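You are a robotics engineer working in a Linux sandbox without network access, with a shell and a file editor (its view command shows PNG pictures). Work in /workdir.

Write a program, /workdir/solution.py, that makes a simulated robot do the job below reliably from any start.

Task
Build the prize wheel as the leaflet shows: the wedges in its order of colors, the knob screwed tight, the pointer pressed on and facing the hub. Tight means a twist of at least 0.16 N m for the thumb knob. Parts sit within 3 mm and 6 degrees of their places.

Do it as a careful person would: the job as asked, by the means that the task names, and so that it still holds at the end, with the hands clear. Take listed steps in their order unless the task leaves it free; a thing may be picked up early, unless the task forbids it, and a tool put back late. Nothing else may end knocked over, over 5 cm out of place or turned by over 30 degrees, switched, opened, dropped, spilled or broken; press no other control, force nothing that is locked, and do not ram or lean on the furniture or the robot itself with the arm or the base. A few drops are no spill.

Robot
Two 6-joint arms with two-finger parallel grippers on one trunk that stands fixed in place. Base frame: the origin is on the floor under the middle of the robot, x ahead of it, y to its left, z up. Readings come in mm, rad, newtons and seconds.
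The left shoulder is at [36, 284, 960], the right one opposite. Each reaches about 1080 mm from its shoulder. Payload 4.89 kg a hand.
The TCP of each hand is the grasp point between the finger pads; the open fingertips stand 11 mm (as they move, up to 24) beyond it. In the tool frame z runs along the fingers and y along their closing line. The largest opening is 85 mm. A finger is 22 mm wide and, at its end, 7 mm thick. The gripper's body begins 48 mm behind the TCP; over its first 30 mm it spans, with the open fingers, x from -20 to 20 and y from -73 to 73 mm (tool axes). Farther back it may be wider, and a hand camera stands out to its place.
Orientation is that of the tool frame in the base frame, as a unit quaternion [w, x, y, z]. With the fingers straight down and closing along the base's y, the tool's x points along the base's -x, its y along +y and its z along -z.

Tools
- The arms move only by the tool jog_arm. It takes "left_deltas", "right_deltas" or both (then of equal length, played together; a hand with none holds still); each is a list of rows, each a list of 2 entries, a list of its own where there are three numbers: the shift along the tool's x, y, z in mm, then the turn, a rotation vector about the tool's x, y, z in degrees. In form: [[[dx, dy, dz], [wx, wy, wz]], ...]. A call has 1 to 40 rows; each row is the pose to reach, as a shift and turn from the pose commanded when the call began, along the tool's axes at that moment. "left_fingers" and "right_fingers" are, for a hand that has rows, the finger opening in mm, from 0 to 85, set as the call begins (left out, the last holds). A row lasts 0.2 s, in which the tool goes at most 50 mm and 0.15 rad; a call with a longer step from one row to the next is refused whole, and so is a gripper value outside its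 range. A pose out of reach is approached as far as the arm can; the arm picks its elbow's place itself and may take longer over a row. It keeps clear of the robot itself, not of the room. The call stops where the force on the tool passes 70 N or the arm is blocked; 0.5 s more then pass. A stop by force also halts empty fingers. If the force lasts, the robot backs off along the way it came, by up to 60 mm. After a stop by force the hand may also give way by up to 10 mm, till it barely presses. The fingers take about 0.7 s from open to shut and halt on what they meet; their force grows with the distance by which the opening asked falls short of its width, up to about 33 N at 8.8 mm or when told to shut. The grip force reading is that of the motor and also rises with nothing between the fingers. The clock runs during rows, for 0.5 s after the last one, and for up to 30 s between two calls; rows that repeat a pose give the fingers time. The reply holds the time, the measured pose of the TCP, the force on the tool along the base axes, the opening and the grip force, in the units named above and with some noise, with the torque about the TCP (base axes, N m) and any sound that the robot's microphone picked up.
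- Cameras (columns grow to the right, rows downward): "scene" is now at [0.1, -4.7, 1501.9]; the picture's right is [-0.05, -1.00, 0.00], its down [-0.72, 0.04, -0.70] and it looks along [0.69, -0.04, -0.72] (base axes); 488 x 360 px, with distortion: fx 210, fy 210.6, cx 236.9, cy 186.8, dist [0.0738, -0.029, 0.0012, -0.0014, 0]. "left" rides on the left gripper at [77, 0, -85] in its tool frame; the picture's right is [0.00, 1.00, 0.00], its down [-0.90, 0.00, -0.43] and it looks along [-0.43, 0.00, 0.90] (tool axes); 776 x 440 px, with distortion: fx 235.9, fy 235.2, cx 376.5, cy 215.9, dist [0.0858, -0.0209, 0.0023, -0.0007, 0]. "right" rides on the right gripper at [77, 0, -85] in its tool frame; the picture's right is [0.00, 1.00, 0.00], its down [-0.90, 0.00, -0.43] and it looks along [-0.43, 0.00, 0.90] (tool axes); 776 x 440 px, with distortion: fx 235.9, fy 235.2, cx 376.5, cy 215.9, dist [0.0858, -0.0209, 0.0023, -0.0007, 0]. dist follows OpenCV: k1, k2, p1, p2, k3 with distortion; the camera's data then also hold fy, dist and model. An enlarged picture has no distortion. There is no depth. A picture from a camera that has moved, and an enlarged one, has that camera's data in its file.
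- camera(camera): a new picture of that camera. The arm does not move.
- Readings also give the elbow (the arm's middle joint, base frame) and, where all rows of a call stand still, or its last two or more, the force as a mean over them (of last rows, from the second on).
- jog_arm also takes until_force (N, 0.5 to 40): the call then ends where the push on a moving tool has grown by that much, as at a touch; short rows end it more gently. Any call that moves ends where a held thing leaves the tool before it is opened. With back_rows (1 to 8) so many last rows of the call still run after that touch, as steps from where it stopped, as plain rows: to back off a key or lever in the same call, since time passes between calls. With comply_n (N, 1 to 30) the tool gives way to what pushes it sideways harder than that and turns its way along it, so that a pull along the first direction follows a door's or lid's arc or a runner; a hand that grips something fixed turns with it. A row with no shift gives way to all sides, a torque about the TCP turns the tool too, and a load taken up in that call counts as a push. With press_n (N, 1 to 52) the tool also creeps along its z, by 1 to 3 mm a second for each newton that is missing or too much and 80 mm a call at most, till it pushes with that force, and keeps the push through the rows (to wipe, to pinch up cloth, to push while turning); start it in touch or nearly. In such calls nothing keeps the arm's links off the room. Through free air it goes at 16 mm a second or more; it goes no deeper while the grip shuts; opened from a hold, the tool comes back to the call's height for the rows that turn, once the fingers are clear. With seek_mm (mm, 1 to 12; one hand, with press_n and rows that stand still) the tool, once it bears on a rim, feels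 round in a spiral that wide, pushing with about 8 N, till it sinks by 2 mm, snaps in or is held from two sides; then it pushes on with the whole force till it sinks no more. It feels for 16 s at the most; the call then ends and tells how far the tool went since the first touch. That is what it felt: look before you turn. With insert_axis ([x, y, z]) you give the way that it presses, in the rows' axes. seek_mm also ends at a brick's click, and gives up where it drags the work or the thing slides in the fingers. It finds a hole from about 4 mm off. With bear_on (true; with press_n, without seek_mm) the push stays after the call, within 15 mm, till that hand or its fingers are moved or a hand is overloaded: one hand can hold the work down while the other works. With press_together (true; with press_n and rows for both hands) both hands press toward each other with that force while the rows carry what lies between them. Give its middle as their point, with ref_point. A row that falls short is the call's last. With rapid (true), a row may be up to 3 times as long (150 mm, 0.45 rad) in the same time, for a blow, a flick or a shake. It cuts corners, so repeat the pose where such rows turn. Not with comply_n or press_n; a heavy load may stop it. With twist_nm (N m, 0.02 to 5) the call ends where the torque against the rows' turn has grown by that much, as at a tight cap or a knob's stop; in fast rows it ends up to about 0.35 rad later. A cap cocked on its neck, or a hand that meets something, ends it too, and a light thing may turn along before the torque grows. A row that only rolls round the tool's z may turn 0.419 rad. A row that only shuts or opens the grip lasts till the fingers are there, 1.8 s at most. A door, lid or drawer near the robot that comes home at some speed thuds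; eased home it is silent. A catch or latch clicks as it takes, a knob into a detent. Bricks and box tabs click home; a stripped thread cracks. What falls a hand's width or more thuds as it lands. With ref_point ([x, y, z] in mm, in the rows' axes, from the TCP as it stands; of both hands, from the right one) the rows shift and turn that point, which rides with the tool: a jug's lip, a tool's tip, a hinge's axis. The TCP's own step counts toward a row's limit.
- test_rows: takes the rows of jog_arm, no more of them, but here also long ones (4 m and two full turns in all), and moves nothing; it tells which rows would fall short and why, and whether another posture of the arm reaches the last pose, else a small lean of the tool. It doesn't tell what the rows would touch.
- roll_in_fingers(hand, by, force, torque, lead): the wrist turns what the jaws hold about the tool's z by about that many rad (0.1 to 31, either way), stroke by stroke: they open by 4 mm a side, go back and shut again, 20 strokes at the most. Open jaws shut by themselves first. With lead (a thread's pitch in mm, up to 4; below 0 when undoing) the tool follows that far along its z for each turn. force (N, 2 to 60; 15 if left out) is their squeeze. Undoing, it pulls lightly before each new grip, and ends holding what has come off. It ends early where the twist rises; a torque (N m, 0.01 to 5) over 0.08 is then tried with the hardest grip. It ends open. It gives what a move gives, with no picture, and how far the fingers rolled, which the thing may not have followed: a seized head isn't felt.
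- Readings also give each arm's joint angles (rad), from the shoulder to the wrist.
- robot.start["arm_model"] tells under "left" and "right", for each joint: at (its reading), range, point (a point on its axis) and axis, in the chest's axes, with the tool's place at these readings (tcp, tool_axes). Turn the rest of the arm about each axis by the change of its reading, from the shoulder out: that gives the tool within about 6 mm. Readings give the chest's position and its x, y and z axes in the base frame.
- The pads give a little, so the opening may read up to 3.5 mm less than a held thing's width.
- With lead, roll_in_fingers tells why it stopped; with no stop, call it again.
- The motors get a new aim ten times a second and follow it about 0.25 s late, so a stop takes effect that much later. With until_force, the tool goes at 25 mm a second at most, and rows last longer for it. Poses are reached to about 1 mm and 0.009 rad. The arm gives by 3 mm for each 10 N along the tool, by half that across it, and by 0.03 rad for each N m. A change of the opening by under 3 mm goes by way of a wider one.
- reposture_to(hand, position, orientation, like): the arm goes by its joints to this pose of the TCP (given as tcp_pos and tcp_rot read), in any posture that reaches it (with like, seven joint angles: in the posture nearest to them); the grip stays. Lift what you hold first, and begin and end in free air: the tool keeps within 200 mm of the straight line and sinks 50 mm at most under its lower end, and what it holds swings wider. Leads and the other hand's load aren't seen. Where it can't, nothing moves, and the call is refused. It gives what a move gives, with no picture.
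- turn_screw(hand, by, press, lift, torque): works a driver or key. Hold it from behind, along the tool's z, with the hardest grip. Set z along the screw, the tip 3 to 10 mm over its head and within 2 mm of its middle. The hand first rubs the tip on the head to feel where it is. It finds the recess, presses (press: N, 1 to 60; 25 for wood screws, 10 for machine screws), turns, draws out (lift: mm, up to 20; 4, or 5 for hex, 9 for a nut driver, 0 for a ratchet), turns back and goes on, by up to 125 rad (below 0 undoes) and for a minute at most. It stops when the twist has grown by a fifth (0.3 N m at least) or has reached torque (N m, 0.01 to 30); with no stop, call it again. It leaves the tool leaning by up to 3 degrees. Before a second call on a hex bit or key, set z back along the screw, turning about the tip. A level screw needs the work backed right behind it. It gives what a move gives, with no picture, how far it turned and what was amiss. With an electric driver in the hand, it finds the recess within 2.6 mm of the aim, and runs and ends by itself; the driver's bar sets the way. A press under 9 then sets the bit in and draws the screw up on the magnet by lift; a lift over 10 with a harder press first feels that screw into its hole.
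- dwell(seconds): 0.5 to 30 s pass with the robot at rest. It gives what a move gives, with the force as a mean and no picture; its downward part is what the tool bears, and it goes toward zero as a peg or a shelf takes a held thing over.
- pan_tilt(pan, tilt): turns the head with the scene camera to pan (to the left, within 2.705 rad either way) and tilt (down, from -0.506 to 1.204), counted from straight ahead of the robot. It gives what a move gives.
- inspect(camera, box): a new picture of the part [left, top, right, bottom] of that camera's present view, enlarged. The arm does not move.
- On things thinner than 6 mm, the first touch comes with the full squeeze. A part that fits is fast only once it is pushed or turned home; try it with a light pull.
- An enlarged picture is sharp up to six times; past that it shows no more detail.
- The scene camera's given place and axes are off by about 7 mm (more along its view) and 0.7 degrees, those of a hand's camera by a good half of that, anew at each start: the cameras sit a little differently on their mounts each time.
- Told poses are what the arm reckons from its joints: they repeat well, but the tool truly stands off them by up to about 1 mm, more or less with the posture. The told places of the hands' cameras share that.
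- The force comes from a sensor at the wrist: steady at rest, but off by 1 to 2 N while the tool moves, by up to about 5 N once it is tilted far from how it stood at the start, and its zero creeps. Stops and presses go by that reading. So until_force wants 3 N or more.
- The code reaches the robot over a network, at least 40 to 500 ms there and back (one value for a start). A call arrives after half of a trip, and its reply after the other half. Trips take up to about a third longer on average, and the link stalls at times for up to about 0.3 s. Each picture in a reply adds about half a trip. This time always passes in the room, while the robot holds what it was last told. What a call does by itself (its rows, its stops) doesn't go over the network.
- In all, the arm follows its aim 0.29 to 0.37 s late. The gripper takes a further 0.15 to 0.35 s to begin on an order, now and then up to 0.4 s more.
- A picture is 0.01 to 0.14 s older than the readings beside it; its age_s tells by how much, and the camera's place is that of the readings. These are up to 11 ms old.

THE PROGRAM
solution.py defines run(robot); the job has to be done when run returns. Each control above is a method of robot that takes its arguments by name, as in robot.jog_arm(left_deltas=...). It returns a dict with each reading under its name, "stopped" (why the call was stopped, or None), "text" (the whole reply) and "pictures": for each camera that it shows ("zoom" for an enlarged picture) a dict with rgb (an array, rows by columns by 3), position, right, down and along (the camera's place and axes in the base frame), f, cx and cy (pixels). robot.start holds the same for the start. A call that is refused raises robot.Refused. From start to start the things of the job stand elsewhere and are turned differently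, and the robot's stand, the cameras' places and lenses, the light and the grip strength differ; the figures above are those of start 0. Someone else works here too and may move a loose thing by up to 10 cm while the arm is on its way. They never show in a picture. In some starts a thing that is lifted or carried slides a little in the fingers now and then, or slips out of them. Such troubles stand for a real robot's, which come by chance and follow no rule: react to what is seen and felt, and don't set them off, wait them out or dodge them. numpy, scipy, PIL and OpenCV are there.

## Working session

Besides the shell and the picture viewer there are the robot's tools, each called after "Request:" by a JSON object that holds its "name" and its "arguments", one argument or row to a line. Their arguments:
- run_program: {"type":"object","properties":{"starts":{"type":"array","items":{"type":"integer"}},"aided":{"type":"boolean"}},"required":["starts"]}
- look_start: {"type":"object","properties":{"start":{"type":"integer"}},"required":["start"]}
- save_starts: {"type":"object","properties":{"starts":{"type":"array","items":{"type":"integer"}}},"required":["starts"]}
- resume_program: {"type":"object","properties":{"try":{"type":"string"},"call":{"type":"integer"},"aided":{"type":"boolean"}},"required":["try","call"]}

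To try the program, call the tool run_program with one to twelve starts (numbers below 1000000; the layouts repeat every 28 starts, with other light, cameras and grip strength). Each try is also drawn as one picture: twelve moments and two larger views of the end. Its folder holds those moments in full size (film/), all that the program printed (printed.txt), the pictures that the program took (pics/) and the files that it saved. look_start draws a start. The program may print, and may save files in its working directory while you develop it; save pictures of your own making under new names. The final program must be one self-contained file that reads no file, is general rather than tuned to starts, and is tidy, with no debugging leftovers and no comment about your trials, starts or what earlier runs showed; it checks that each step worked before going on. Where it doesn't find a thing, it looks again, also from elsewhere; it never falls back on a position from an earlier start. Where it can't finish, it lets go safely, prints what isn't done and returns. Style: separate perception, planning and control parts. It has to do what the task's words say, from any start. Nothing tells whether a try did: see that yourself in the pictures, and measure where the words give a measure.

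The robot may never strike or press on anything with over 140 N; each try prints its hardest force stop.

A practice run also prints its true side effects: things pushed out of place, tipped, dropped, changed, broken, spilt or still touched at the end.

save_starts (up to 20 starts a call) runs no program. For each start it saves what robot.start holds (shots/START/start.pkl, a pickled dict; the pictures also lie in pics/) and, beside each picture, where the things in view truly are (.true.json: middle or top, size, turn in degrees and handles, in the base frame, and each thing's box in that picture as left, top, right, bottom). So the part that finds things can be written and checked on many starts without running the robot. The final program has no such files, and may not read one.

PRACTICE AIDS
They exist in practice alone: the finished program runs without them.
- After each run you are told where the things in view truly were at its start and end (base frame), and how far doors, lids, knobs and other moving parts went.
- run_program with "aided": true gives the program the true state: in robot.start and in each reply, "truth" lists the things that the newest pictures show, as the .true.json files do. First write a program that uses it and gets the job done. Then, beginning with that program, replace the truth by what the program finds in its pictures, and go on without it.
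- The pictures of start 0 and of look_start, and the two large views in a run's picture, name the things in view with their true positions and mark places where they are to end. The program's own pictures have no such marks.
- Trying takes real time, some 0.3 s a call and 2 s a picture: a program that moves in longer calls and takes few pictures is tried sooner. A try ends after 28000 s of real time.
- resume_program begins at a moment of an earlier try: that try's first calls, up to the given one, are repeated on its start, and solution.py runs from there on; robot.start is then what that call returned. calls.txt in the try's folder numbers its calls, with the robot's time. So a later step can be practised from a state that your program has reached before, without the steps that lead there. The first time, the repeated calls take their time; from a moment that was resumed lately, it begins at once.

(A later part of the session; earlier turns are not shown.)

View /tmp/m.png

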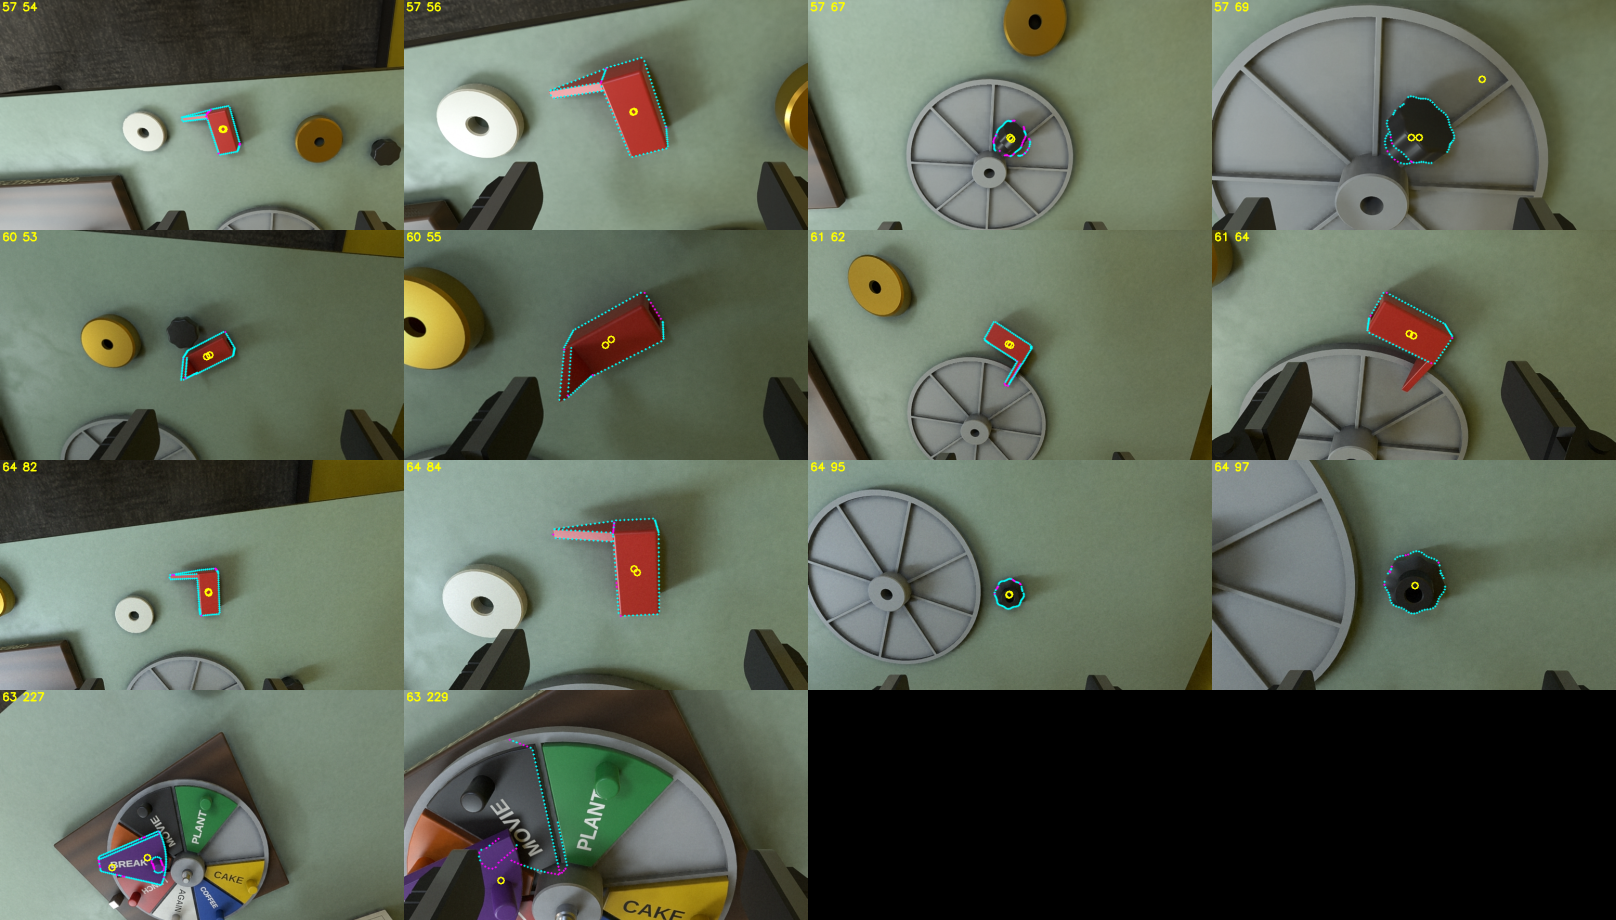

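```bash
cd /workdir && wc -l src/*.py && cat build.py && cat src/10_geometry.py src/20_kit.py
```

```text
  185 src/10_geometry.py
  235 src/20_kit.py
  200 src/30_view.py
  292 src/40_find.py
  286 src/60_plan.py
  296 src/70_arm.py
  249 src/80_build.py
 1743 total
"""python3 build.py [final | dev [state.pkl] [extra.py]]"""
import sys,glob,base64,zlib
s=''.join(open(f).read() for f in sorted(glob.glob('/workdir/src/*.py')))
if sys.argv[1]=='dev':
    s+=open('/workdir/dev/hook.py').read()
    for a in sys.argv[2:]:
        s+='\nRESUME = %r\n'%base64.b64encode(zlib.compress(open(a,'rb').read())) if a.endswith('.pkl') else open(a).read()
open('/workdir/solution.py','w').write(s); compile(s,'solution.py','exec'); print(s.count('\n'),'lines')
import contextlib
import copy
import functools
import itertools
from dataclasses import dataclass, replace

import cv2
import numpy as np
from numpy.linalg import inv, norm
from scipy.optimize import least_squares, linear_sum_assignment
from scipy.spatial import KDTree
from scipy.spatial.transform import Rotation

# ======================================================================
# Geometry. Poses are 4 x 4 matrices; lengths are in mm, angles in degrees.
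# ======================================================================

UP = np.array([0.0, 0.0, 1.0])


def pose(position=(0, 0, 0), rotation=np.eye(3)):
    matrix = np.eye(4)
    matrix[:3, :3], matrix[:3, 3] = rotation, position
    return matrix


def shift(x=0.0, y=0.0, z=0.0):
    return pose((x, y, z))


def turn(x=0.0, y=0.0, z=0.0):
    return pose(rotation=Rotation.from_rotvec([x, y, z], degrees=True).as_matrix())


def motion(step):
    """The pose for six numbers: a shift and a rotation vector."""
    return shift(*step[:3]) @ turn(*step[3:])


def step_of(matrix):
    return np.r_[matrix[:3, 3], Rotation.from_matrix(matrix[:3, :3]).as_rotvec(degrees=True)]


def upright(x, y, z, yaw=0.0):
    return shift(x, y, z) @ turn(z=yaw)


def apply(matrix, points):
    return np.asarray(points, float) @ matrix[:3, :3].T + matrix[:3, 3]


def bearing(vector):
    return np.degrees(np.arctan2(vector[1], vector[0]))


def direction(angle):
    return np.stack([np.cos(np.radians(angle)), np.sin(np.radians(angle))], axis=-1)


def yaw_of(matrix):
    return bearing(matrix[:2, 0])


def tilt_of(matrix):
    return np.degrees(np.arccos(np.clip(matrix[2, 2], -1, 1)))


def wrap(angle, period=360.0):
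    return (angle + period / 2) % period - period / 2


def raised(matrix, height):
    return shift(z=height) @ matrix


def apart(first, second):
    """Level distance between two poses."""
    return norm(first[:2, 3] - second[:2, 3])


def unit(vectors):
    return vectors / np.maximum(norm(vectors, axis=-1, keepdims=True), 1e-9)


def at_height(points, z):
    return np.c_[points, np.full(len(points), float(z))]


def widened(points, margin):
    return (points[:, None] + at_height(circle(margin, 8), 0)).reshape(-1, 3)


def circle(radius, corners=48):
    return radius * direction(np.arange(corners) * 360 / corners)


def rectangle(length, width):
    return np.array([[1, 1], [-1, 1], [-1, -1], [1, -1]]) * [length / 2, width / 2]


class Shape:
    """Points on the edges of a thing, and convex solids that may hide them.

    An edge row holds a point, the tangent, the normals of the two faces that meet
    there, the radius of the rounding and a weight. A solid is a list of planes.
    """

    def __init__(self, edges=np.zeros((0, 14)), solids=()):
        self.edges, self.solids = edges, list(solids)

    def __add__(self, other):
        return Shape(np.vstack([self.edges, other.edges]), self.solids + other.solids)

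    @property
    def points(self):
        return self.edges[:, :3]

    def moved(self, matrix):
        edges = self.edges.copy()
        edges[:, :12] = (edges[:, :12].reshape(-1, 3) @ matrix[:3, :3].T).reshape(-1, 12)
        edges[:, :3] += matrix[:3, 3]
        return Shape(edges, [planes @ inv(matrix) for planes in self.solids])

    def seen_from(self, eye, screens=()):
        """Points, tangents and weights of the edges that show from the eye."""
        point, tangent, face_a, face_b = (self.edges[:, k:k + 3] for k in (0, 3, 6, 9))
        rounding, weight = self.edges[:, 12], self.edges[:, 13]
        ray = eye - point
        front_a, front_b = (face_a * ray).sum(1) > 0, (face_b * ray).sum(1) > 0
        outline = front_a ^ front_b
        keep = outline | (front_a & front_b & (rounding == 0))
        outward = unit(np.cross(tangent, ray))
        outward *= np.sign((outward * (face_a + face_b)).sum(1))[:, None]
        point = point + rounding[:, None] * (outward - face_a - face_b)
        index = np.flatnonzero(keep)
        for planes in [*self.solids, *screens]:
            index = index[~crosses(self.points[index], eye, planes)]
        return point[index], tangent[index], (weight * np.where(outline, 1.0, 0.6))[index]


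def crosses(points, eye, planes):
    """Which of the sight lines from the points to the eye pass through a convex solid."""
    outside = points @ planes[:, :3].T + planes[:, 3] + 0.05
    rate = (eye - points) @ planes[:, :3].T
    rate[np.abs(rate) < 1e-9] = 1e-9
    at = -outside / rate
    enter = np.where(rate < 0, at, 0.0).max(1, initial=0.0)
    leave = np.where(rate > 0, at, 1.0).min(1, initial=1.0)
    return enter < leave


def sides(polygon):
    """Starts, spans and outward normals of the sides of an anticlockwise polygon."""
    span = np.roll(polygon, -1, axis=0) - polygon
    return polygon, span, unit(span[:, ::-1] * [1, -1])


def loop(polygon, z, facing=1, rounding=0.0, weight=1.0, spacing=2.5):
    """The level edge between a polygon's walls and its top (facing 1) or its foot (-1)."""
    rows = []
    for start, span, normal in zip(*sides(polygon)):
        count = max(1, round(norm(span) / spacing))
        for share in (np.arange(count) + 0.5) / count:
            rows.append([*(start + share * span), z, *unit(span), 0, *normal, 0,
                         0, 0, facing, rounding, weight])
    return Shape(np.array(rows))


def solid(polygon, low, high):
    start, _, normal = sides(polygon)
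    walls = np.c_[at_height(normal, 0), -(normal * start).sum(1)]
    return Shape(solids=[np.vstack([walls, [0, 0, 1, -high], [0, 0, -1, low]])])


def prism(polygon, low, high, rounding=0.0, foot=0.4, spacing=2.5):
    """An upright prism; foot weighs its lower edges, which shadows blur."""
    _, _, normals = sides(polygon)
    corners = [[*corner, z, *UP, *before, 0, *after, 0, max(rounding, 1e-3), foot]
               for corner, before, after in zip(polygon, np.roll(normals, 1, axis=0), normals)
               for z in np.arange(low + 2, high - 1, spacing)]
    return (loop(polygon, high, 1, rounding, 1.0, spacing)
            + loop(polygon, low, -1, rounding, foot, spacing)
            + Shape(np.array(corners).reshape(-1, 14)) + solid(polygon, low, high))


# ======================================================================
# The kit. A part's origin lies on its underside, below the place where it is gripped.
# ======================================================================

TABLE_Z = 740.0
BOARD_TOP, AXLE_SHOULDER, AXLE_TOP = 20.0, 64.5, 75.7
POST_X, POST_TOP = 124.0, 40.0
POCKET_FLOOR, RIB_TOP, PEG_CIRCLE = 6.0, 10.0, 83.0
SECTOR = 45.0
THREAD_PITCH = 1.25

# The middle of the leaflet's face, from the middle of its foot: x to the right, y up the page.
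SHEET_SIZE = (420, 298)
SHEET = turn(z=-90) @ turn(x=60) @ shift(y=SHEET_SIZE[1] / 2)

TABLE_COLOUR, BOARD_COLOUR = (170, 195, 175), (95, 65, 45)
WEDGE_COLOURS = {
    "red": (205, 55, 50), "orange": (235, 125, 40), "yellow": (240, 205, 50),
    "green": (45, 150, 70), "blue": (40, 90, 190), "purple": (125, 60, 175),
    "white": (235, 235, 230), "black": (45, 45, 48),
}


@dataclass(eq=False)
class Kind:
    """What is known of one sort of part."""
    shape: Shape
    plan: Shape             # level edges by which it is searched for
    footprint: np.ndarray
    period: float           # the turn after which it looks the same; 0 if round
    faces: tuple = ()       # patches of points that show its colour
    width: float = 0.0      # between the fingers
    tip_height: float = 0.0  # of the fingertips when it is gripped
    entry: float = 0.0      # its way from first touch to its seat
    drive: float = 0.0      # the last of that way, which takes screwing or pressing
    grips: tuple = tuple(range(-180, 180, 15))  # headings at which it can be gripped

    @property
    def height(self):
        return self.shape.points[:, 2].max()

    @property
    def radius(self):
        return norm(self.footprint, axis=1).max()

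    @property
    def corners(self):
        return np.vstack([at_height(self.footprint, z) for z in (0, self.height)])

    def spread(self, *amounts):
        """How far a pose may be off along and about its axes; a round part's turn doesn't show."""
        return np.multiply(amounts, [1, 1, 1, 1, 1, self.period > 0])

    def lookalikes(self, place):
        """The poses in which the plan looks as it does at this place."""
        middle = self.plan.points.mean(0)
        return [place @ shift(*middle) @ turn(z=angle) @ shift(*-middle)
                for angle in np.arange(0, 360, min(self.period, 180))]

    def twin(self, place, like):
        """Of the poses that look the same as the place, the one turned most like the other."""
        angle = yaw_of(inv(place) @ like)
        return place @ turn(z=angle - wrap(angle, self.period or 1e-6))


def hole(radius, z, weight=1.0):
    return loop(circle(radius, 24)[::-1], z, weight=weight)


def make_stand():
    board = rectangle(250, 210) + [20, 0]
    axle = (loop(circle(3, 24), AXLE_TOP) + loop(circle(6, 24), AXLE_SHOULDER - 0.9)
            + solid(circle(4, 12), AXLE_SHOULDER, AXLE_TOP - 1)
            + solid(circle(6, 12), BOARD_TOP, AXLE_SHOULDER - 1))
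    post = rectangle(11.3, 11.3) + [POST_X, 0]
    shape = (prism(board, 0, BOARD_TOP, rounding=2.5, spacing=6) + axle
             + loop(post, POST_TOP, spacing=1.5) + solid(post, BOARD_TOP, POST_TOP))
    return Kind(shape, loop(board, BOARD_TOP - 1), board, 360)


def make_collar():
    rim = circle(25)
    shape = prism(rim, 0.8, 9.2) + hole(6.35, 9.2)
    return Kind(shape, loop(rim, 9.2) + hole(6.5, 9.2), circle(25, 16), 0,
                (at_height(circle(16), 10),), width=50, tip_height=1.5, entry=AXLE_TOP - BOARD_TOP)


def make_disc():
    rib = loop(rectangle(66, 2.9) + [58, 0], RIB_TOP, spacing=4)
    rib.edges = rib.edges[np.abs(rib.edges[:, 3]) > 0.5]
    plan = loop(circle(100, 96), RIB_TOP, spacing=9) + loop(circle(95, 96)[::-1], RIB_TOP, spacing=9)
    for k in range(8):
        plan += rib.moved(turn(z=SECTOR * (k + 0.5)))
    hub = (loop(circle(20, 32), 27, rounding=0.01, spacing=4) + loop(circle(19, 32), 28, spacing=4)
           + hole(6.2, 28, 0.5) + solid(circle(20, 24), POCKET_FLOOR, 27))
    return Kind(plan + hub + solid(circle(100, 32), 0, RIB_TOP), plan, circle(100, 24), SECTOR,
                width=40, tip_height=13, entry=AXLE_TOP - BOARD_TOP - 10)


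def make_wedge():
    arc = 94.4 * direction(np.linspace(-21.2, 21.2, 9))
    plate = np.vstack([[[22.7, 7.1], [22.7, -7.1]], arc]) - [PEG_CIRCLE, 0]
    shape = prism(plate, 0, 8, spacing=2) + prism(circle(6, 16), 8, 26, rounding=1, foot=0.1)
    blank = np.vstack([r * direction(np.array([-17, -13, 13, 17])) for r in range(56, 91, 5)])
    peg = np.vstack([at_height(circle(1.5, 6), z) for z in (12, 14, 16)])
    return Kind(shape, loop(plate, 8), plate, 360, (at_height(blank - [PEG_CIRCLE, 0], 8), peg),
                width=12, tip_height=10, entry=RIB_TOP - POCKET_FLOOR)


def make_cover():
    shape = prism(circle(29), 0, 16.3) + loop(circle(27.3), 18, weight=0.5) + hole(6.33, 18)
    return Kind(shape, loop(circle(28.5), 17.5) + hole(6.33, 17.5), circle(29, 16), 0,
                (at_height(circle(18), 18),), width=58, tip_height=4, entry=AXLE_TOP - 45)


def make_knob():
    angles = np.arange(64) * 360 / 64
    lobes = direction(angles) * (15.95 + 0.8 * np.cos(np.radians(8 * angles)))[:, None]
    head = loop(lobes, 25.3, 1, 1.0) + loop(lobes, 12.7, -1, 1.0, 0.6)
    shape = head + solid(circle(15, 16), 12.7, 25) + loop(circle(10, 32), 0.4, -1, weight=0.6)
    return Kind(shape, loop(lobes, 22), circle(17, 16), SECTOR, (at_height(circle(8), 22),),
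                width=32, tip_height=11, entry=AXLE_TOP - AXLE_SHOULDER, drive=7.5,
                grips=tuple(SECTOR * np.arange(-3.5, 4)))


def make_pointer():
    nose = np.array([[-12, 10.7], [-45.7, 0], [-12, -10.7]])
    outline = np.vstack([nose, [[12, -12], [12, 12]]])
    beak = prism(nose, 46.7, 51.7, foot=1.0)
    beak.edges = beak.edges[beak.edges[:, 0] < -12.5]
    shape = prism(rectangle(24, 24), 0, 52, rounding=1.5, foot=0.8) + beak
    return Kind(shape, loop(outline, 51.5), outline, 360, (at_height(circle(6), 45),),
                width=24, tip_height=30, entry=POST_TOP - BOARD_TOP, drive=2, grips=(0, 180))


def make_leaflet():
    sheet = rectangle(*SHEET_SIZE)
    shape = (loop(sheet, 0, spacing=10) + solid(sheet, -60, 0)).moved(SHEET)
    return Kind(shape, shape, rectangle(170, SHEET_SIZE[0]) + [85, 0], 360)


LEAFLET = make_leaflet()
STAND, COLLAR, DISC, WEDGE = make_stand(), make_collar(), make_disc(), make_wedge()
COVER, KNOB, POINTER = make_cover(), make_knob(), make_pointer()

# Where the parts belong, in the stand's frame.
SEATS = {COLLAR: shift(z=BOARD_TOP), DISC: shift(z=BOARD_TOP + 10), COVER: shift(z=45),
         KNOB: shift(z=AXLE_SHOULDER), POINTER: shift(POST_X, 0, BOARD_TOP)}


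@dataclass(eq=False)
class Part:
    name: str
    kind: Kind
    colour: tuple = None
    place: np.ndarray = None
    fitted: bool = False

    @property
    def corners(self):
        return apply(self.place, self.kind.corners)

    @property
    def solids(self):
        into_part = inv(self.place)
        return [planes @ into_part for planes in self.kind.shape.solids]


def solids_of(things):
    return [planes for thing in things for planes in thing.solids]


def shape_of(things, frame):
    return sum((thing.kind.shape.moved(inv(frame) @ thing.place) for thing in things), Shape())


class Bench:
    """What is known of the things on the table. A place of None is an unknown place."""

    def __init__(self):
        self.leaflet, self.stand = Part("leaflet", LEAFLET), Part("stand", STAND)
        self.collar, self.disc = Part("collar", COLLAR, (240, 238, 222)), Part("disc", DISC)
        self.wedges = [Part(f"{name} wedge", WEDGE, paint) for name, paint in WEDGE_COLOURS.items()]
        self.cover = Part("hub cover", COVER, (185, 130, 20))
        self.knob = Part("knob", KNOB, (40, 40, 40))
        self.pointer = Part("pointer", POINTER, (225, 50, 40))
        self.pockets = {}   # the bearing of each wedge's pocket on the disc
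        self.area = None    # the polygon of table on which the kit was laid out

    @property
    def parts(self):
        """The parts in the order of the leaflet's steps."""
        return [self.collar, self.disc, *self.wedges, self.cover, self.knob, self.pointer]

    @property
    def loose(self):
        return [part for part in self.parts if not part.fitted]

    @property
    def assembly(self):
        return [self.stand] + [part for part in self.parts if part.fitted]

    @property
    def wheel(self):
        return [part for part in (self.disc, *self.wedges, self.cover) if part.fitted]

    def all_but(self, *others):
        return [thing for thing in (self.leaflet, self.stand, *self.parts)
                if thing.place is not None and thing not in others]

    def seat(self, part):
        if part.kind is WEDGE:
            return self.disc.place @ turn(z=self.pockets[part]) @ shift(PEG_CIRCLE, 0, POCKET_FLOOR)
        return self.stand.place @ SEATS[part.kind]

    def levels(self, part):
        """The heights on which the part is likely to rest."""
        if part.kind in (STAND, KNOB):
            return [TABLE_Z]
        seat = SEATS[DISC][2, 3] + POCKET_FLOOR if part.kind is WEDGE else SEATS[part.kind][2, 3]
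        return [TABLE_Z, TABLE_Z + seat]

    def move_stand(self, place):
        change = place @ inv(self.stand.place)
        for thing in self.assembly:
            thing.place = change @ thing.place

    def move_wheel(self, place):
        self.move_stand(place @ turn(z=yaw_of(inv(place) @ self.stand.place)) @ inv(SEATS[DISC]))
        self.disc.place = place
        for wedge in self.wedges:
            if wedge.fitted:
                wedge.place = self.seat(wedge)
```

```bash
cd /workdir && cat src/30_view.py src/40_find.py
```

```text
# ======================================================================
# Perception
# ======================================================================

PIXEL_CENTRE = 0.5


def sample(image, pixels):
    """Bilinear samples of an image at a two-dimensional array of pixels."""
    if pixels.size == 0:
        return np.zeros(pixels.shape[:2] + image.shape[2:], np.float32)
    return cv2.remap(image, pixels.astype(np.float32), None, cv2.INTER_LINEAR,
                     borderMode=cv2.BORDER_REPLICATE)


def gradients(image, blur):
    smooth = cv2.GaussianBlur(image, (0, 0), blur)
    return (cv2.Sobel(smooth, cv2.CV_32F, 1, 0, scale=1 / 8),
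            cv2.Sobel(smooth, cv2.CV_32F, 0, 1, scale=1 / 8))


def told_pose(picture):
    axes = np.column_stack([picture[key] for key in ("right", "down", "along")])
    return pose(picture["position"], Rotation.from_matrix(axes).as_matrix())


class Lens:
    """Maps points in a camera's own frame to pixels."""

    def __init__(self, picture):
        self.focal = np.array([picture["f"], picture.get("fy", picture["f"])])
        self.centre = np.array([picture["cx"], picture["cy"]]) - PIXEL_CENTRE
        self.dist = picture.get("dist", np.zeros(5))
        self.size = np.array(picture["rgb"].shape[1::-1])

    def project(self, points):
        flat = points[..., :2] / np.maximum(points[..., 2:], 1e-3)
        x, y = np.moveaxis(flat, -1, 0)
        k1, k2, p1, p2, k3 = self.dist
        r2 = np.minimum(x * x + y * y, 1.1 * norm(self.size / 2 / self.focal) ** 2)
        radial = 1 + r2 * (k1 + r2 * (k2 + r2 * k3))
        u, v = np.clip(x, -3, 3), np.clip(y, -3, 3)
        bent = np.stack([x * radial + 2 * p1 * u * v + p2 * (r2 + 2 * u * u),
                         y * radial + 2 * p2 * u * v + p1 * (r2 + 2 * v * v)], axis=-1)
        return bent * self.focal + self.centre

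    def covers(self, pixels, margin=2):
        return ((pixels > margin) & (pixels < self.size - 1 - margin)).all(axis=-1)


class View:
    """A picture with its camera.

    mount corrects the told pose and balance the colours; screens are solids in the way.
    """

    def __init__(self, picture, mount=np.eye(4), balance=np.ones(3)):
        self.lens, self.told = Lens(picture), told_pose(picture)
        self.mount, self.balance, self.screens = mount, balance, []
        self.image = np.asarray(picture["rgb"], np.float32)
        self.slopes = gradients(self.image, 0.8)
        self.grain = max(float(np.median(norm(self.slopes[0], axis=2))), 0.3)

    @property
    def pose(self):
        return self.told @ self.mount

    @property
    def eye(self):
        return self.pose[:3, 3]

    def behind(self, solids):
        view = copy.copy(self)
        view.screens = self.screens + solids
        return view

    def project(self, points, mount=None):
        camera = self.pose if mount is None else self.told @ mount
        return self.lens.project(apply(inv(camera), points))

    def shows(self, points):
        shown = self.lens.covers(self.project(points))
        for planes in self.screens:
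            shown &= ~crosses(points, self.eye, planes)
        return shown

    def colours(self, points):
        """The colours at those of the points that show."""
        return sample(self.image, self.project(points)[None])[0][self.shows(points)] * self.balance

    def edges_across(self, pixels, along, span, count):
        """The offsets and strengths (0 to 1) of the best edges that run beside each of the pixels."""
        normals = along[:, ::-1] * [1, -1]
        offsets = np.arange(-np.ceil(span) - 1, np.ceil(span) + 2)
        line = pixels[:, None] + offsets[:, None] * normals[:, None]
        slope_x, slope_y = (sum(sample(slope, line + k * along[:, None]) for k in (-2, 0, 2)) / 3
                            for slope in self.slopes)
        across, lengthwise = (norm(slope_x * way[:, None, :1] + slope_y * way[:, None, 1:], axis=2)
                              for way in (normals, along))
        before, middle, after = across[:, :-2], across[:, 1:-1], across[:, 2:]
        peaks = middle * ((middle >= before) & (middle > after) & (middle > 2 * lengthwise[:, 1:-1]))
        offsets = offsets[1:-1] + (after - before) / np.maximum(4 * middle - 2 * (before + after), 1e-6)
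        best = np.argsort(-peaks, axis=1)[:, :count]
        offsets, peaks = (np.take_along_axis(array, best, 1) for array in (offsets, peaks))
        return np.float32(offsets), np.float32(peaks ** 1.5 / (peaks ** 1.5 + (2 * self.grain) ** 1.5))


class Matches:
    """The edge points of a shape that show at a pose, with the picture's edges within reach mm."""

    def __init__(self, view, shape, place, reach):
        eye = apply(inv(place), view.eye)
        points, tangents, weights = shape.seen_from(eye, [planes @ place for planes in view.screens])
        inside = view.lens.covers(view.project(apply(place, points)), 4)
        self.view, self.points = view, points[inside]
        self.weights = weights[inside] / max(weights[inside].sum(), len(shape.points) / 8)
        self.pixels = view.project(apply(place, self.points))
        along = unit(view.project(apply(place, self.points + 0.1 * tangents[inside])) - self.pixels)
        self.normals = along[:, ::-1] * [1, -1]
        px_per_mm = view.lens.focal[0] / norm(eye)
        self.tolerance = np.hypot(0.7, 0.3 * px_per_mm)
        self.span = max(reach * px_per_mm, 3 * self.tolerance)
        self.offsets, self.strengths = view.edges_across(self.pixels, along, self.span, 3 + int(reach / 2))

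    def shifts(self, place, mount=None):
        """How far the points move across their edges, in pixels, for another pose or mount."""
        pixels = self.view.project(apply(place, self.points), mount)
        return ((pixels - self.pixels) * self.normals).sum(1)

    def pair(self, shifts, tolerance):
        """For shifted points: the way to the edge that suits each best, and its share of support."""
        misses = self.offsets - np.float32(shifts)[..., None]
        agreement = self.strengths * np.exp(-0.5 * (misses / np.float32(tolerance)) ** 2)
        best = agreement.argmax(-1)[..., None]
        misses, agreement = (np.take_along_axis(array, best, -1)[..., 0] for array in (misses, agreement))
        return misses, agreement * self.weights

    def support(self, shifts):
        """The share of the shape's edges that the picture confirms."""
        return self.pair(shifts, self.tolerance)[1].sum(-1)


EVIDENCE = 60       # what full support weighs against a pose's distance from the guess
SCATTER = np.vstack([np.zeros(6), np.random.default_rng(0).normal(size=(149, 6))])


@dataclass(eq=False)
class Sighting:
    view: View
    place: np.ndarray
    support: float
    clarity: float = 1.0

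    @property
    def merit(self):
        return self.support * self.clarity

    def standing_at(self, z, kind):
        """The place, slid along the line of sight till it stands upright at that height."""
        middle = kind.plan.points.mean(0)
        eye, seen = self.view.eye, apply(self.place, middle)
        point = eye + (seen - eye) * (z + middle[2] - eye[2]) / (seen[2] - eye[2])
        return upright(*point, yaw_of(self.place)) @ shift(*-middle)


def fit(view, shape, guess, spread, tries=len(SCATTER)):
    """The pose near the guess at which the shape's edges meet those in the view best.

    spread tells how far the guess may be off, along and about the shape's own axes.
    """
    def place_for(values):
        return guess @ motion(values * spread)

    def climb(starts, reach):
        """From each start up to the nearest peak; gives the distinct peaks, the best first."""
        matches, values = Matches(view, shape, place_for(starts[0]), reach), starts
        slope = 100 * np.array([matches.shifts(place_for(starts[0] + step)) for step in np.eye(6) / 100])
        for tolerance in np.geomspace(matches.span / 5, matches.tolerance / 2, 7).clip(matches.tolerance):
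            misses, shares = matches.pair((values - starts[0]) @ slope, tolerance)
            pull = shares * EVIDENCE / tolerance ** 2
            stiffness = (pull[:, None] * slope) @ slope.T + np.eye(6)
            values = values + np.linalg.solve(stiffness, ((pull * misses) @ slope.T - values)[..., None])[..., 0]
        shifts = (values - starts[0]) @ slope
        supports, peaks = matches.support(shifts), []
        scores = supports - (values ** 2).sum(1) / (2 * EVIDENCE)
        for k in np.argsort(-scores):
            if all(np.abs(shifts[k] - shifts[other]) @ matches.weights > tolerance for other in peaks[:4]):
                peaks.append(k)
        return [(scores[k], supports[k], values[k]) for k in peaks[:4]]

    def polish(peak):
        return climb(peak[2][None], 1.5)[0]

    reach = 2 + 2 * max(spread[:2])
    rough = climb(SCATTER[:tries], reach)[0][2]
    peaks = climb(rough + SCATTER[:tries] / 2, 0.7 * reach)
    _, support, values = max(map(polish, peaks[:1 + tries // 40]), key=lambda peak: peak[0])
    return Sighting(view, place_for(values), support)


def flatten(view, plane, half, cell):
    """A square grid on a plane, the view laid onto it, and where the view covers it."""
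    steps = np.arange(-half, half + cell, cell)
    grid = apply(plane, np.stack(np.meshgrid(steps, steps, [0]), axis=-1)[:, :, 0])
    pixels = view.project(grid)
    px_per_cell = cell * view.lens.focal[0] / norm(plane[:3, 3] - view.eye)
    smooth = cv2.GaussianBlur(view.image, (0, 0), max(0.3, 0.4 * px_per_cell))
    return grid, sample(smooth, pixels), view.lens.covers(pixels)


class EdgeField:
    """A view's edges on a plane, for finding outlines of some radius within reach of its middle.

    The edges' angles are doubled, so that it doesn't matter which side of an edge is brighter.
    """

    def __init__(self, view, plane, reach, radius, cell):
        self.plane, self.cell, self.size = plane, cell, int(radius / cell) + 2
        grid, flat, covered = flatten(view, plane, reach + self.size * cell, cell)
        dx, dy = gradients(flat, 0.8)
        xx, yy, xy = (dx * dx).sum(2), (dy * dy).sum(2), (dx * dy).sum(2)
        floor = (1.5 + 0.02 * cv2.blur(flat.mean(2), (15, 15))) ** 2
        field = np.dstack([xx - yy, 2 * xy]) * (covered / (xx + yy + floor))[..., None]
        self.field = cv2.GaussianBlur(field.astype(np.float32), (0, 0), 0.6)
        self.spots = grid[self.size:, self.size:]

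    def hits(self, points, tangents, period, count):
        """The poses on the plane where an outline shows best, each with its clarity."""
        best = best_yaw = -1.0
        for yaw in np.arange(0, period or 1, np.clip(240 / (self.size * self.cell), 2, 9)):
            column, row, _ = np.round(apply(turn(z=yaw), points).T / self.cell).astype(int)
            pattern = np.zeros((2 * self.size + 1, 2 * self.size + 1, 2), np.float32)
            np.add.at(pattern, (row + self.size, column + self.size),
                      -direction(2 * (bearing(tangents.T) + yaw)) / len(points))
            score = cv2.matchTemplate(self.field, pattern, cv2.TM_CCORR)
            best_yaw, best = np.where(score > best, yaw, best_yaw), np.maximum(score, best)
        return [(pose(self.spots[at], self.plane[:3, :3]) @ turn(z=best_yaw[at]), float(best[at]))
                for at in peaks_of(best, count, max(self.size // 2, 8), 0.2)]


def peaks_of(scores, count, spacing, least):
    """The rows and columns of the highest scores that lie apart."""
    scores, peaks = scores.copy(), []
    while len(peaks) < count and scores.max() > least:
        row, column = divmod(int(scores.argmax()), scores.shape[1])
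        peaks.append((row, column))
        cv2.circle(scores, (column, row), spacing, least, -1)
    return peaks


def level_hits(view, kind, centre, reach, count, z=TABLE_Z):
    """Upright poses within reach of the centre where a kind's plan shows, each with its clarity."""
    cell = float(np.clip(kind.radius / 40, 1.0, 1.6 if kind is DISC else 3.0))
    points, tangents, top = kind.plan.points, kind.plan.edges[:, 3:6], kind.plan.points[0, 2]
    field = EdgeField(view, shift(*centre, z + top), reach, kind.radius, cell)
    hits = [(raised(place, -top), clarity)
            for place, clarity in field.hits(points, tangents, kind.period, count)]
    return [(right_way_round(view, place) if kind is STAND else place, clarity)
            for place, clarity in hits if view.shows(apply(place, points)).mean() > 0.5]


def tumbled_hits(view, kind, point):
    """Tilted poses about a point at which a kind's outline shows, each with its clarity."""
    distance, middle = norm(view.eye - point), kind.shape.points.mean(0)
    plane = pose(point, Rotation.align_vectors(view.eye - point, UP)[0].as_matrix())
    radius = 1.1 * norm(kind.shape.points - middle, axis=1).max()
    field = EdgeField(view, plane, 25, radius, radius / 30)
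    steepest = 105 if kind.height > kind.radius else 50     # tall parts topple, flat ones lean
    hits = []
    for tilt in np.arange(0, steepest + tilt_of(plane), 16):
        for axis in circle(tilt, 1 + int(22 * np.sin(np.radians(tilt)) * kind.period / 360)):
            stance = turn(*axis) @ shift(*-middle)
            points, tangents, _ = kind.shape.moved(stance).seen_from(distance * UP)
            points = points * distance / (distance - points[:, 2:])
            hits += [(place @ stance, clarity) for place, clarity in field.hits(points, tangents, 360, 1)]
    return [hit for hit in hits if tilt_of(hit[0]) < steepest]


def right_way_round(view, place):
    """The stand's board looks the same both ways; its axle and post do not."""
    contrast = cv2.dilate(norm(np.dstack(view.slopes), axis=2), np.ones((5, 5)))
    fittings = STAND.shape.points[STAND.shape.points[:, 2] > BOARD_TOP + 1]
    return max(STAND.lookalikes(place),
               key=lambda way: sample(contrast, view.project(apply(way, fittings))[None]).mean())


# How a paint may look on a top face and on a side: its range of brightness, and the most glare.
LIGHTINGS = (((0.45, 1.7), 250), ((0.3, 1.3), 50))


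def dimmed(colours):
    """Over-bright colours brought down to 255, with their hue kept."""
    return colours * 255 / np.maximum(colours.max(-1, keepdims=True), 255)


@functools.cache
def looks_of(paint, gains, glare):
    gain, haze = np.meshgrid(np.linspace(*gains, 20), np.arange(0, glare + 1, 12))
    looks = ((gain.reshape(-1, 1) * paint) ** 1.5 + haze.reshape(-1, 1) ** 1.5) ** (1 / 1.5)
    return KDTree(dimmed(looks))


def paint_miss(colours, paint, gains, glare):
    """How far colours lie from the nearest look of a paint."""
    return looks_of(paint, gains, glare).query(dimmed(colours))[0]


def colour_doubt(view, part, place):
    """How unlike the part's paint the view is at that place, and how much more like a rival's."""
    faces = [view.colours(apply(place, points)) for points in part.kind.faces]
    paints = [part.colour, *(WEDGE_COLOURS.values() if part.kind is WEDGE else ())]
    misses = [[paint_miss(np.median(colours, axis=0), paint, *lighting) for paint in paints]
              for colours, lighting in zip(faces, LIGHTINGS) if len(colours)]
    if not misses:
        return 1.0 if faces else 0.1
    misses = np.mean(misses, axis=0)
    return misses[0] / 150 + (misses[0] - misses.min()) / 30


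def paint_spots(view, part, reach, z):
    """Points at a height, within reach of the part's last place, where its paint shows."""
    grid, flat, _ = flatten(view, shift(*part.place[:2, 3], z), reach + 20, 3)
    paints = {part.colour, TABLE_COLOUR, BOARD_COLOUR, *WEDGE_COLOURS.values()}
    misses = {paint: paint_miss(flat * view.balance, paint, (0.45, 1.5), 100) for paint in paints}
    painted = misses[part.colour] < np.minimum(np.min(list(misses.values()), axis=0) + 8, 40)
    painted &= view.shows(grid.reshape(-1, 3)).reshape(painted.shape)
    share = cv2.GaussianBlur(np.float32(painted), (0, 0), 4, borderType=cv2.BORDER_CONSTANT)
    return [grid[at] for at in peaks_of(share, 3, 15, 0.4)]


def colour_balance(view, centre, radius):
    """The gains that give the table on a ring around a point its known colour."""
    ring = np.vstack([circle(radius + extra) + centre for extra in (0, 10, 20)])
    return TABLE_COLOUR / np.median(view.colours(at_height(ring, TABLE_Z)), axis=0)


def search(view, kind, centre, reach, count):
    """Sightings of things of one kind that stand on the table near a point."""
    return [replace(fit(view, kind.shape, place, kind.spread(3, 3, 8, 1, 1, 3), 1 + int(kind.radius // 2)),
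                    clarity=clarity)
            for place, clarity in level_hits(view, kind, centre, reach, count)]


def doubt(sighting, part):
    """Below zero where the sighting may well be of the part."""
    return colour_doubt(sighting.view, part, sighting.place) + 0.1 - sighting.merit


def assign(parts, sightings):
    """Pairs parts of one kind with their sightings; parts without one are left out."""
    def middle(sighting):
        return apply(sighting.standing_at(TABLE_Z, kind), kind.plan.points.mean(0))

    kind, distinct = parts[0].kind, []
    for sighting in sorted(sightings, key=lambda sighting: -sighting.merit):
        if all(norm(middle(sighting) - middle(other)) > 35 for other in distinct):
            distinct.append(sighting)
    doubts = np.array([[min(doubt(sighting, part), 0) for sighting in distinct] for part in parts])
    return {parts[row]: distinct[column] for row, column in zip(*linear_sum_assignment(doubts))
            if doubts[row, column] < 0}


def find_parts(patches, parts):
    """Sightings of the parts that lie on the table, in views that come with their middles."""
    found = {}
    for kind in dict.fromkeys(part.kind for part in parts):
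        alike = [part for part in parts if part.kind is kind]
        count = {STAND: 1, DISC: 1, WEDGE: 10}.get(kind, 4)
        found |= assign(alike, [sighting for view, centre in patches
                                for sighting in search(view, kind, centre, 330, count)])
    return found


def measure(view, kind, guess, levels):
    """A sighting near the guess: upright on one of the levels, unless the view speaks against it."""
    free = fit(view, kind.shape, guess, kind.spread(3, 3, 5, 2.5, 2.5, 3))
    resting = [fit(view, kind.shape, free.standing_at(z, kind), kind.spread(1.5, 1.5, 0.4, 0.2, 0.2, 2))
               for z in levels if abs(z - free.place[2, 3]) < 8]
    return max(resting + [free], key=lambda sighting: sighting.support - 0.08 * (sighting is free))


def measure_held(view, kind, tool, hold):
    """A sighting of a held part. It can slide along the pads and turn between them, but not tip them."""
    grasp = inv(hold)
    pads = upright(*grasp[:3, 3], bearing(grasp[:2, 1]) - 90)
    seen = fit(view, kind.shape.moved(inv(pads)), tool @ hold @ pads, kind.spread(2.5, 0.7, 3, 0.6, 4, 3))
    return replace(seen, place=seen.place @ inv(pads))


def recognise(view, part, reach, heights, levels):
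    """The best sighting of the part at its last place or, on those heights, near it; or None."""
    best = measure(view, part.kind, part.place, levels)
    if doubt(best, part) > -0.55:
        hits = [hit for z in heights
                for hit in level_hits(view, part.kind, part.place[:2, 3], reach, 6, z)]
        hits.sort(key=lambda hit: colour_doubt(view, part, hit[0]) - hit[1])
        others = [measure(view, part.kind, place, levels) for place, _ in hits[:2 + len(heights)]]
        best = min([best] + others, key=lambda sighting: doubt(sighting, part))
    best.place = part.kind.twin(best.place, part.place)
    return best if best.support > 0.55 and doubt(best, part) < -0.3 else None


def recognise_group(view, group, z):
    """A sighting of the first of several things that move as one. It stands at that height."""
    base, shape = group[0], shape_of(group, group[0].place)

    def surprise(place):
        change = place @ inv(base.place)
        return (sum(colour_doubt(view, thing, change @ thing.place) for thing in group[1:])
                + abs(yaw_of(change)) / 100)

    def fit_near(place):
        guess = min(base.kind.lookalikes(place), key=surprise)
        return fit(view, shape, guess, base.kind.spread(3, 3, 0.5, 0.2, 0.2, 2.5))

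    best = fit_near(upright(*base.place[:2, 3], z, yaw_of(base.place)))
    if best.support < 0.75:
        for place, _ in level_hits(view, base.kind, base.place[:2, 3], 110, 1, z):
            other = fit_near(place)
            best = other if other.support > best.support + 0.15 else best
    return best


def calibrate(sightings, known=()):
    """A camera's mount from (part, sighting) pairs, given that the parts lie on the table.

    Gives the mount, the parts' places and how far the worst sighting is at odds with them,
    in multiples of an edge's tolerance. Known parts stay put.
    """
    parts = list(dict.fromkeys(part for part, _ in sightings))
    spread = np.r_[4, 4, 8, 0.5, 0.5, 0.5, np.repeat([0.1 if p in known else 100 for p in parts], 3)]
    pairings = []
    for part, seen in sightings:
        matches = Matches(seen.view, part.kind.shape, part.kind.twin(seen.place, part.place), 1)
        pairings.append((part, matches, *matches.pair(0, matches.tolerance)))

    def unpack(values):
        return motion(values[:6]), {
            part: upright(*part.place[:2, 3] + step[:2], TABLE_Z, yaw_of(part.place) + step[2])
            for part, step in zip(parts, values[6:].reshape(-1, 3))}

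    def misfits(values):
        mount, places = unpack(values)
        return [(matches.shifts(places[part], mount) - misses) * np.sqrt(shares) / matches.tolerance
                for part, matches, misses, shares in pairings]

    values = least_squares(lambda values: np.concatenate([*misfits(values), values / spread / 5]),
                           np.zeros(len(spread)), max_nfev=20).x
    return *unpack(values), max(norm(misfit) for misfit, (part, _) in zip(misfits(values), sightings)
                                if part in (known or parts))


def find_leaflet(view, stand):
    """The pose of the white sheet behind the stand, or None."""
    pale = cv2.GaussianBlur((view.image * view.balance).min(2).astype(np.float32), (0, 0), 1.5)
    border = loop(rectangle(*SHEET_SIZE), 0, spacing=50).moved(SHEET).edges
    feet = np.array(list(itertools.product(range(80, 400, 7), range(-220, 221, 7)))) + stand[:2, 3]
    options = []
    for yaw in range(-30, 31, 3):
        inside, outside = (
            sample(pale, view.project(at_height(feet, TABLE_Z)[:, None]
                                      + apply(turn(z=yaw), border[:, :3] + out * border[:, 6:9])))
            for out in (-4, 5))
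        contrast = np.tanh((inside - outside) / 60).mean(1)
        options.append((contrast.max(), *feet[contrast.argmax()], TABLE_Z, yaw))
    contrast, *best = max(options)
    return upright(*best) if contrast > 0.3 else None


def read_leaflet(view, place, wedges):
    """The bearing of each wedge in the leaflet's view from above, with the pointer at 0; or None."""
    across, up = (np.arange(-size / 2, size / 2, 1.5) for size in SHEET_SIZE)
    grid = np.stack(np.meshgrid(across, up, [0.0]), axis=-1)[:, :, 0]
    page = sample(view.image, view.project(apply(place @ SHEET, grid)))
    page *= 245 / np.percentile(page, 75, axis=(0, 1))
    misses = np.minimum([paint_miss(page, wedge.colour, (0.65, 1.15), 40) for wedge in wedges], 100)
    options = []
    for radius in (11, 14, 18):     # of the ring of samples, in the page's cells
        by_sector = np.zeros((8, *misses.shape), np.float32)
        for k, side, scale in itertools.product(range(8), (-10, 0, 10), (0.85, 1.15)):
            right, above = np.round(radius * scale * direction(SECTOR * k + side)).astype(int)
            by_sector[k] += np.roll(misses, (-above, -right), axis=(1, 2)) / 6
        total = by_sector.min(0).sum(0)
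        row, column = np.unravel_index(total.argmin(), total.shape)
        options.append((total.min(), by_sector[:, :, row, column].copy()))
    table = min(options, key=lambda option: option[0])[1]
    sectors, colours = linear_sum_assignment(table)
    if table[sectors, colours].max() > 45 or (table.argmin(1) != colours).sum() > 1:
        return None
    return {wedges[colour]: SECTOR * sector for sector, colour in zip(sectors, colours)}
```

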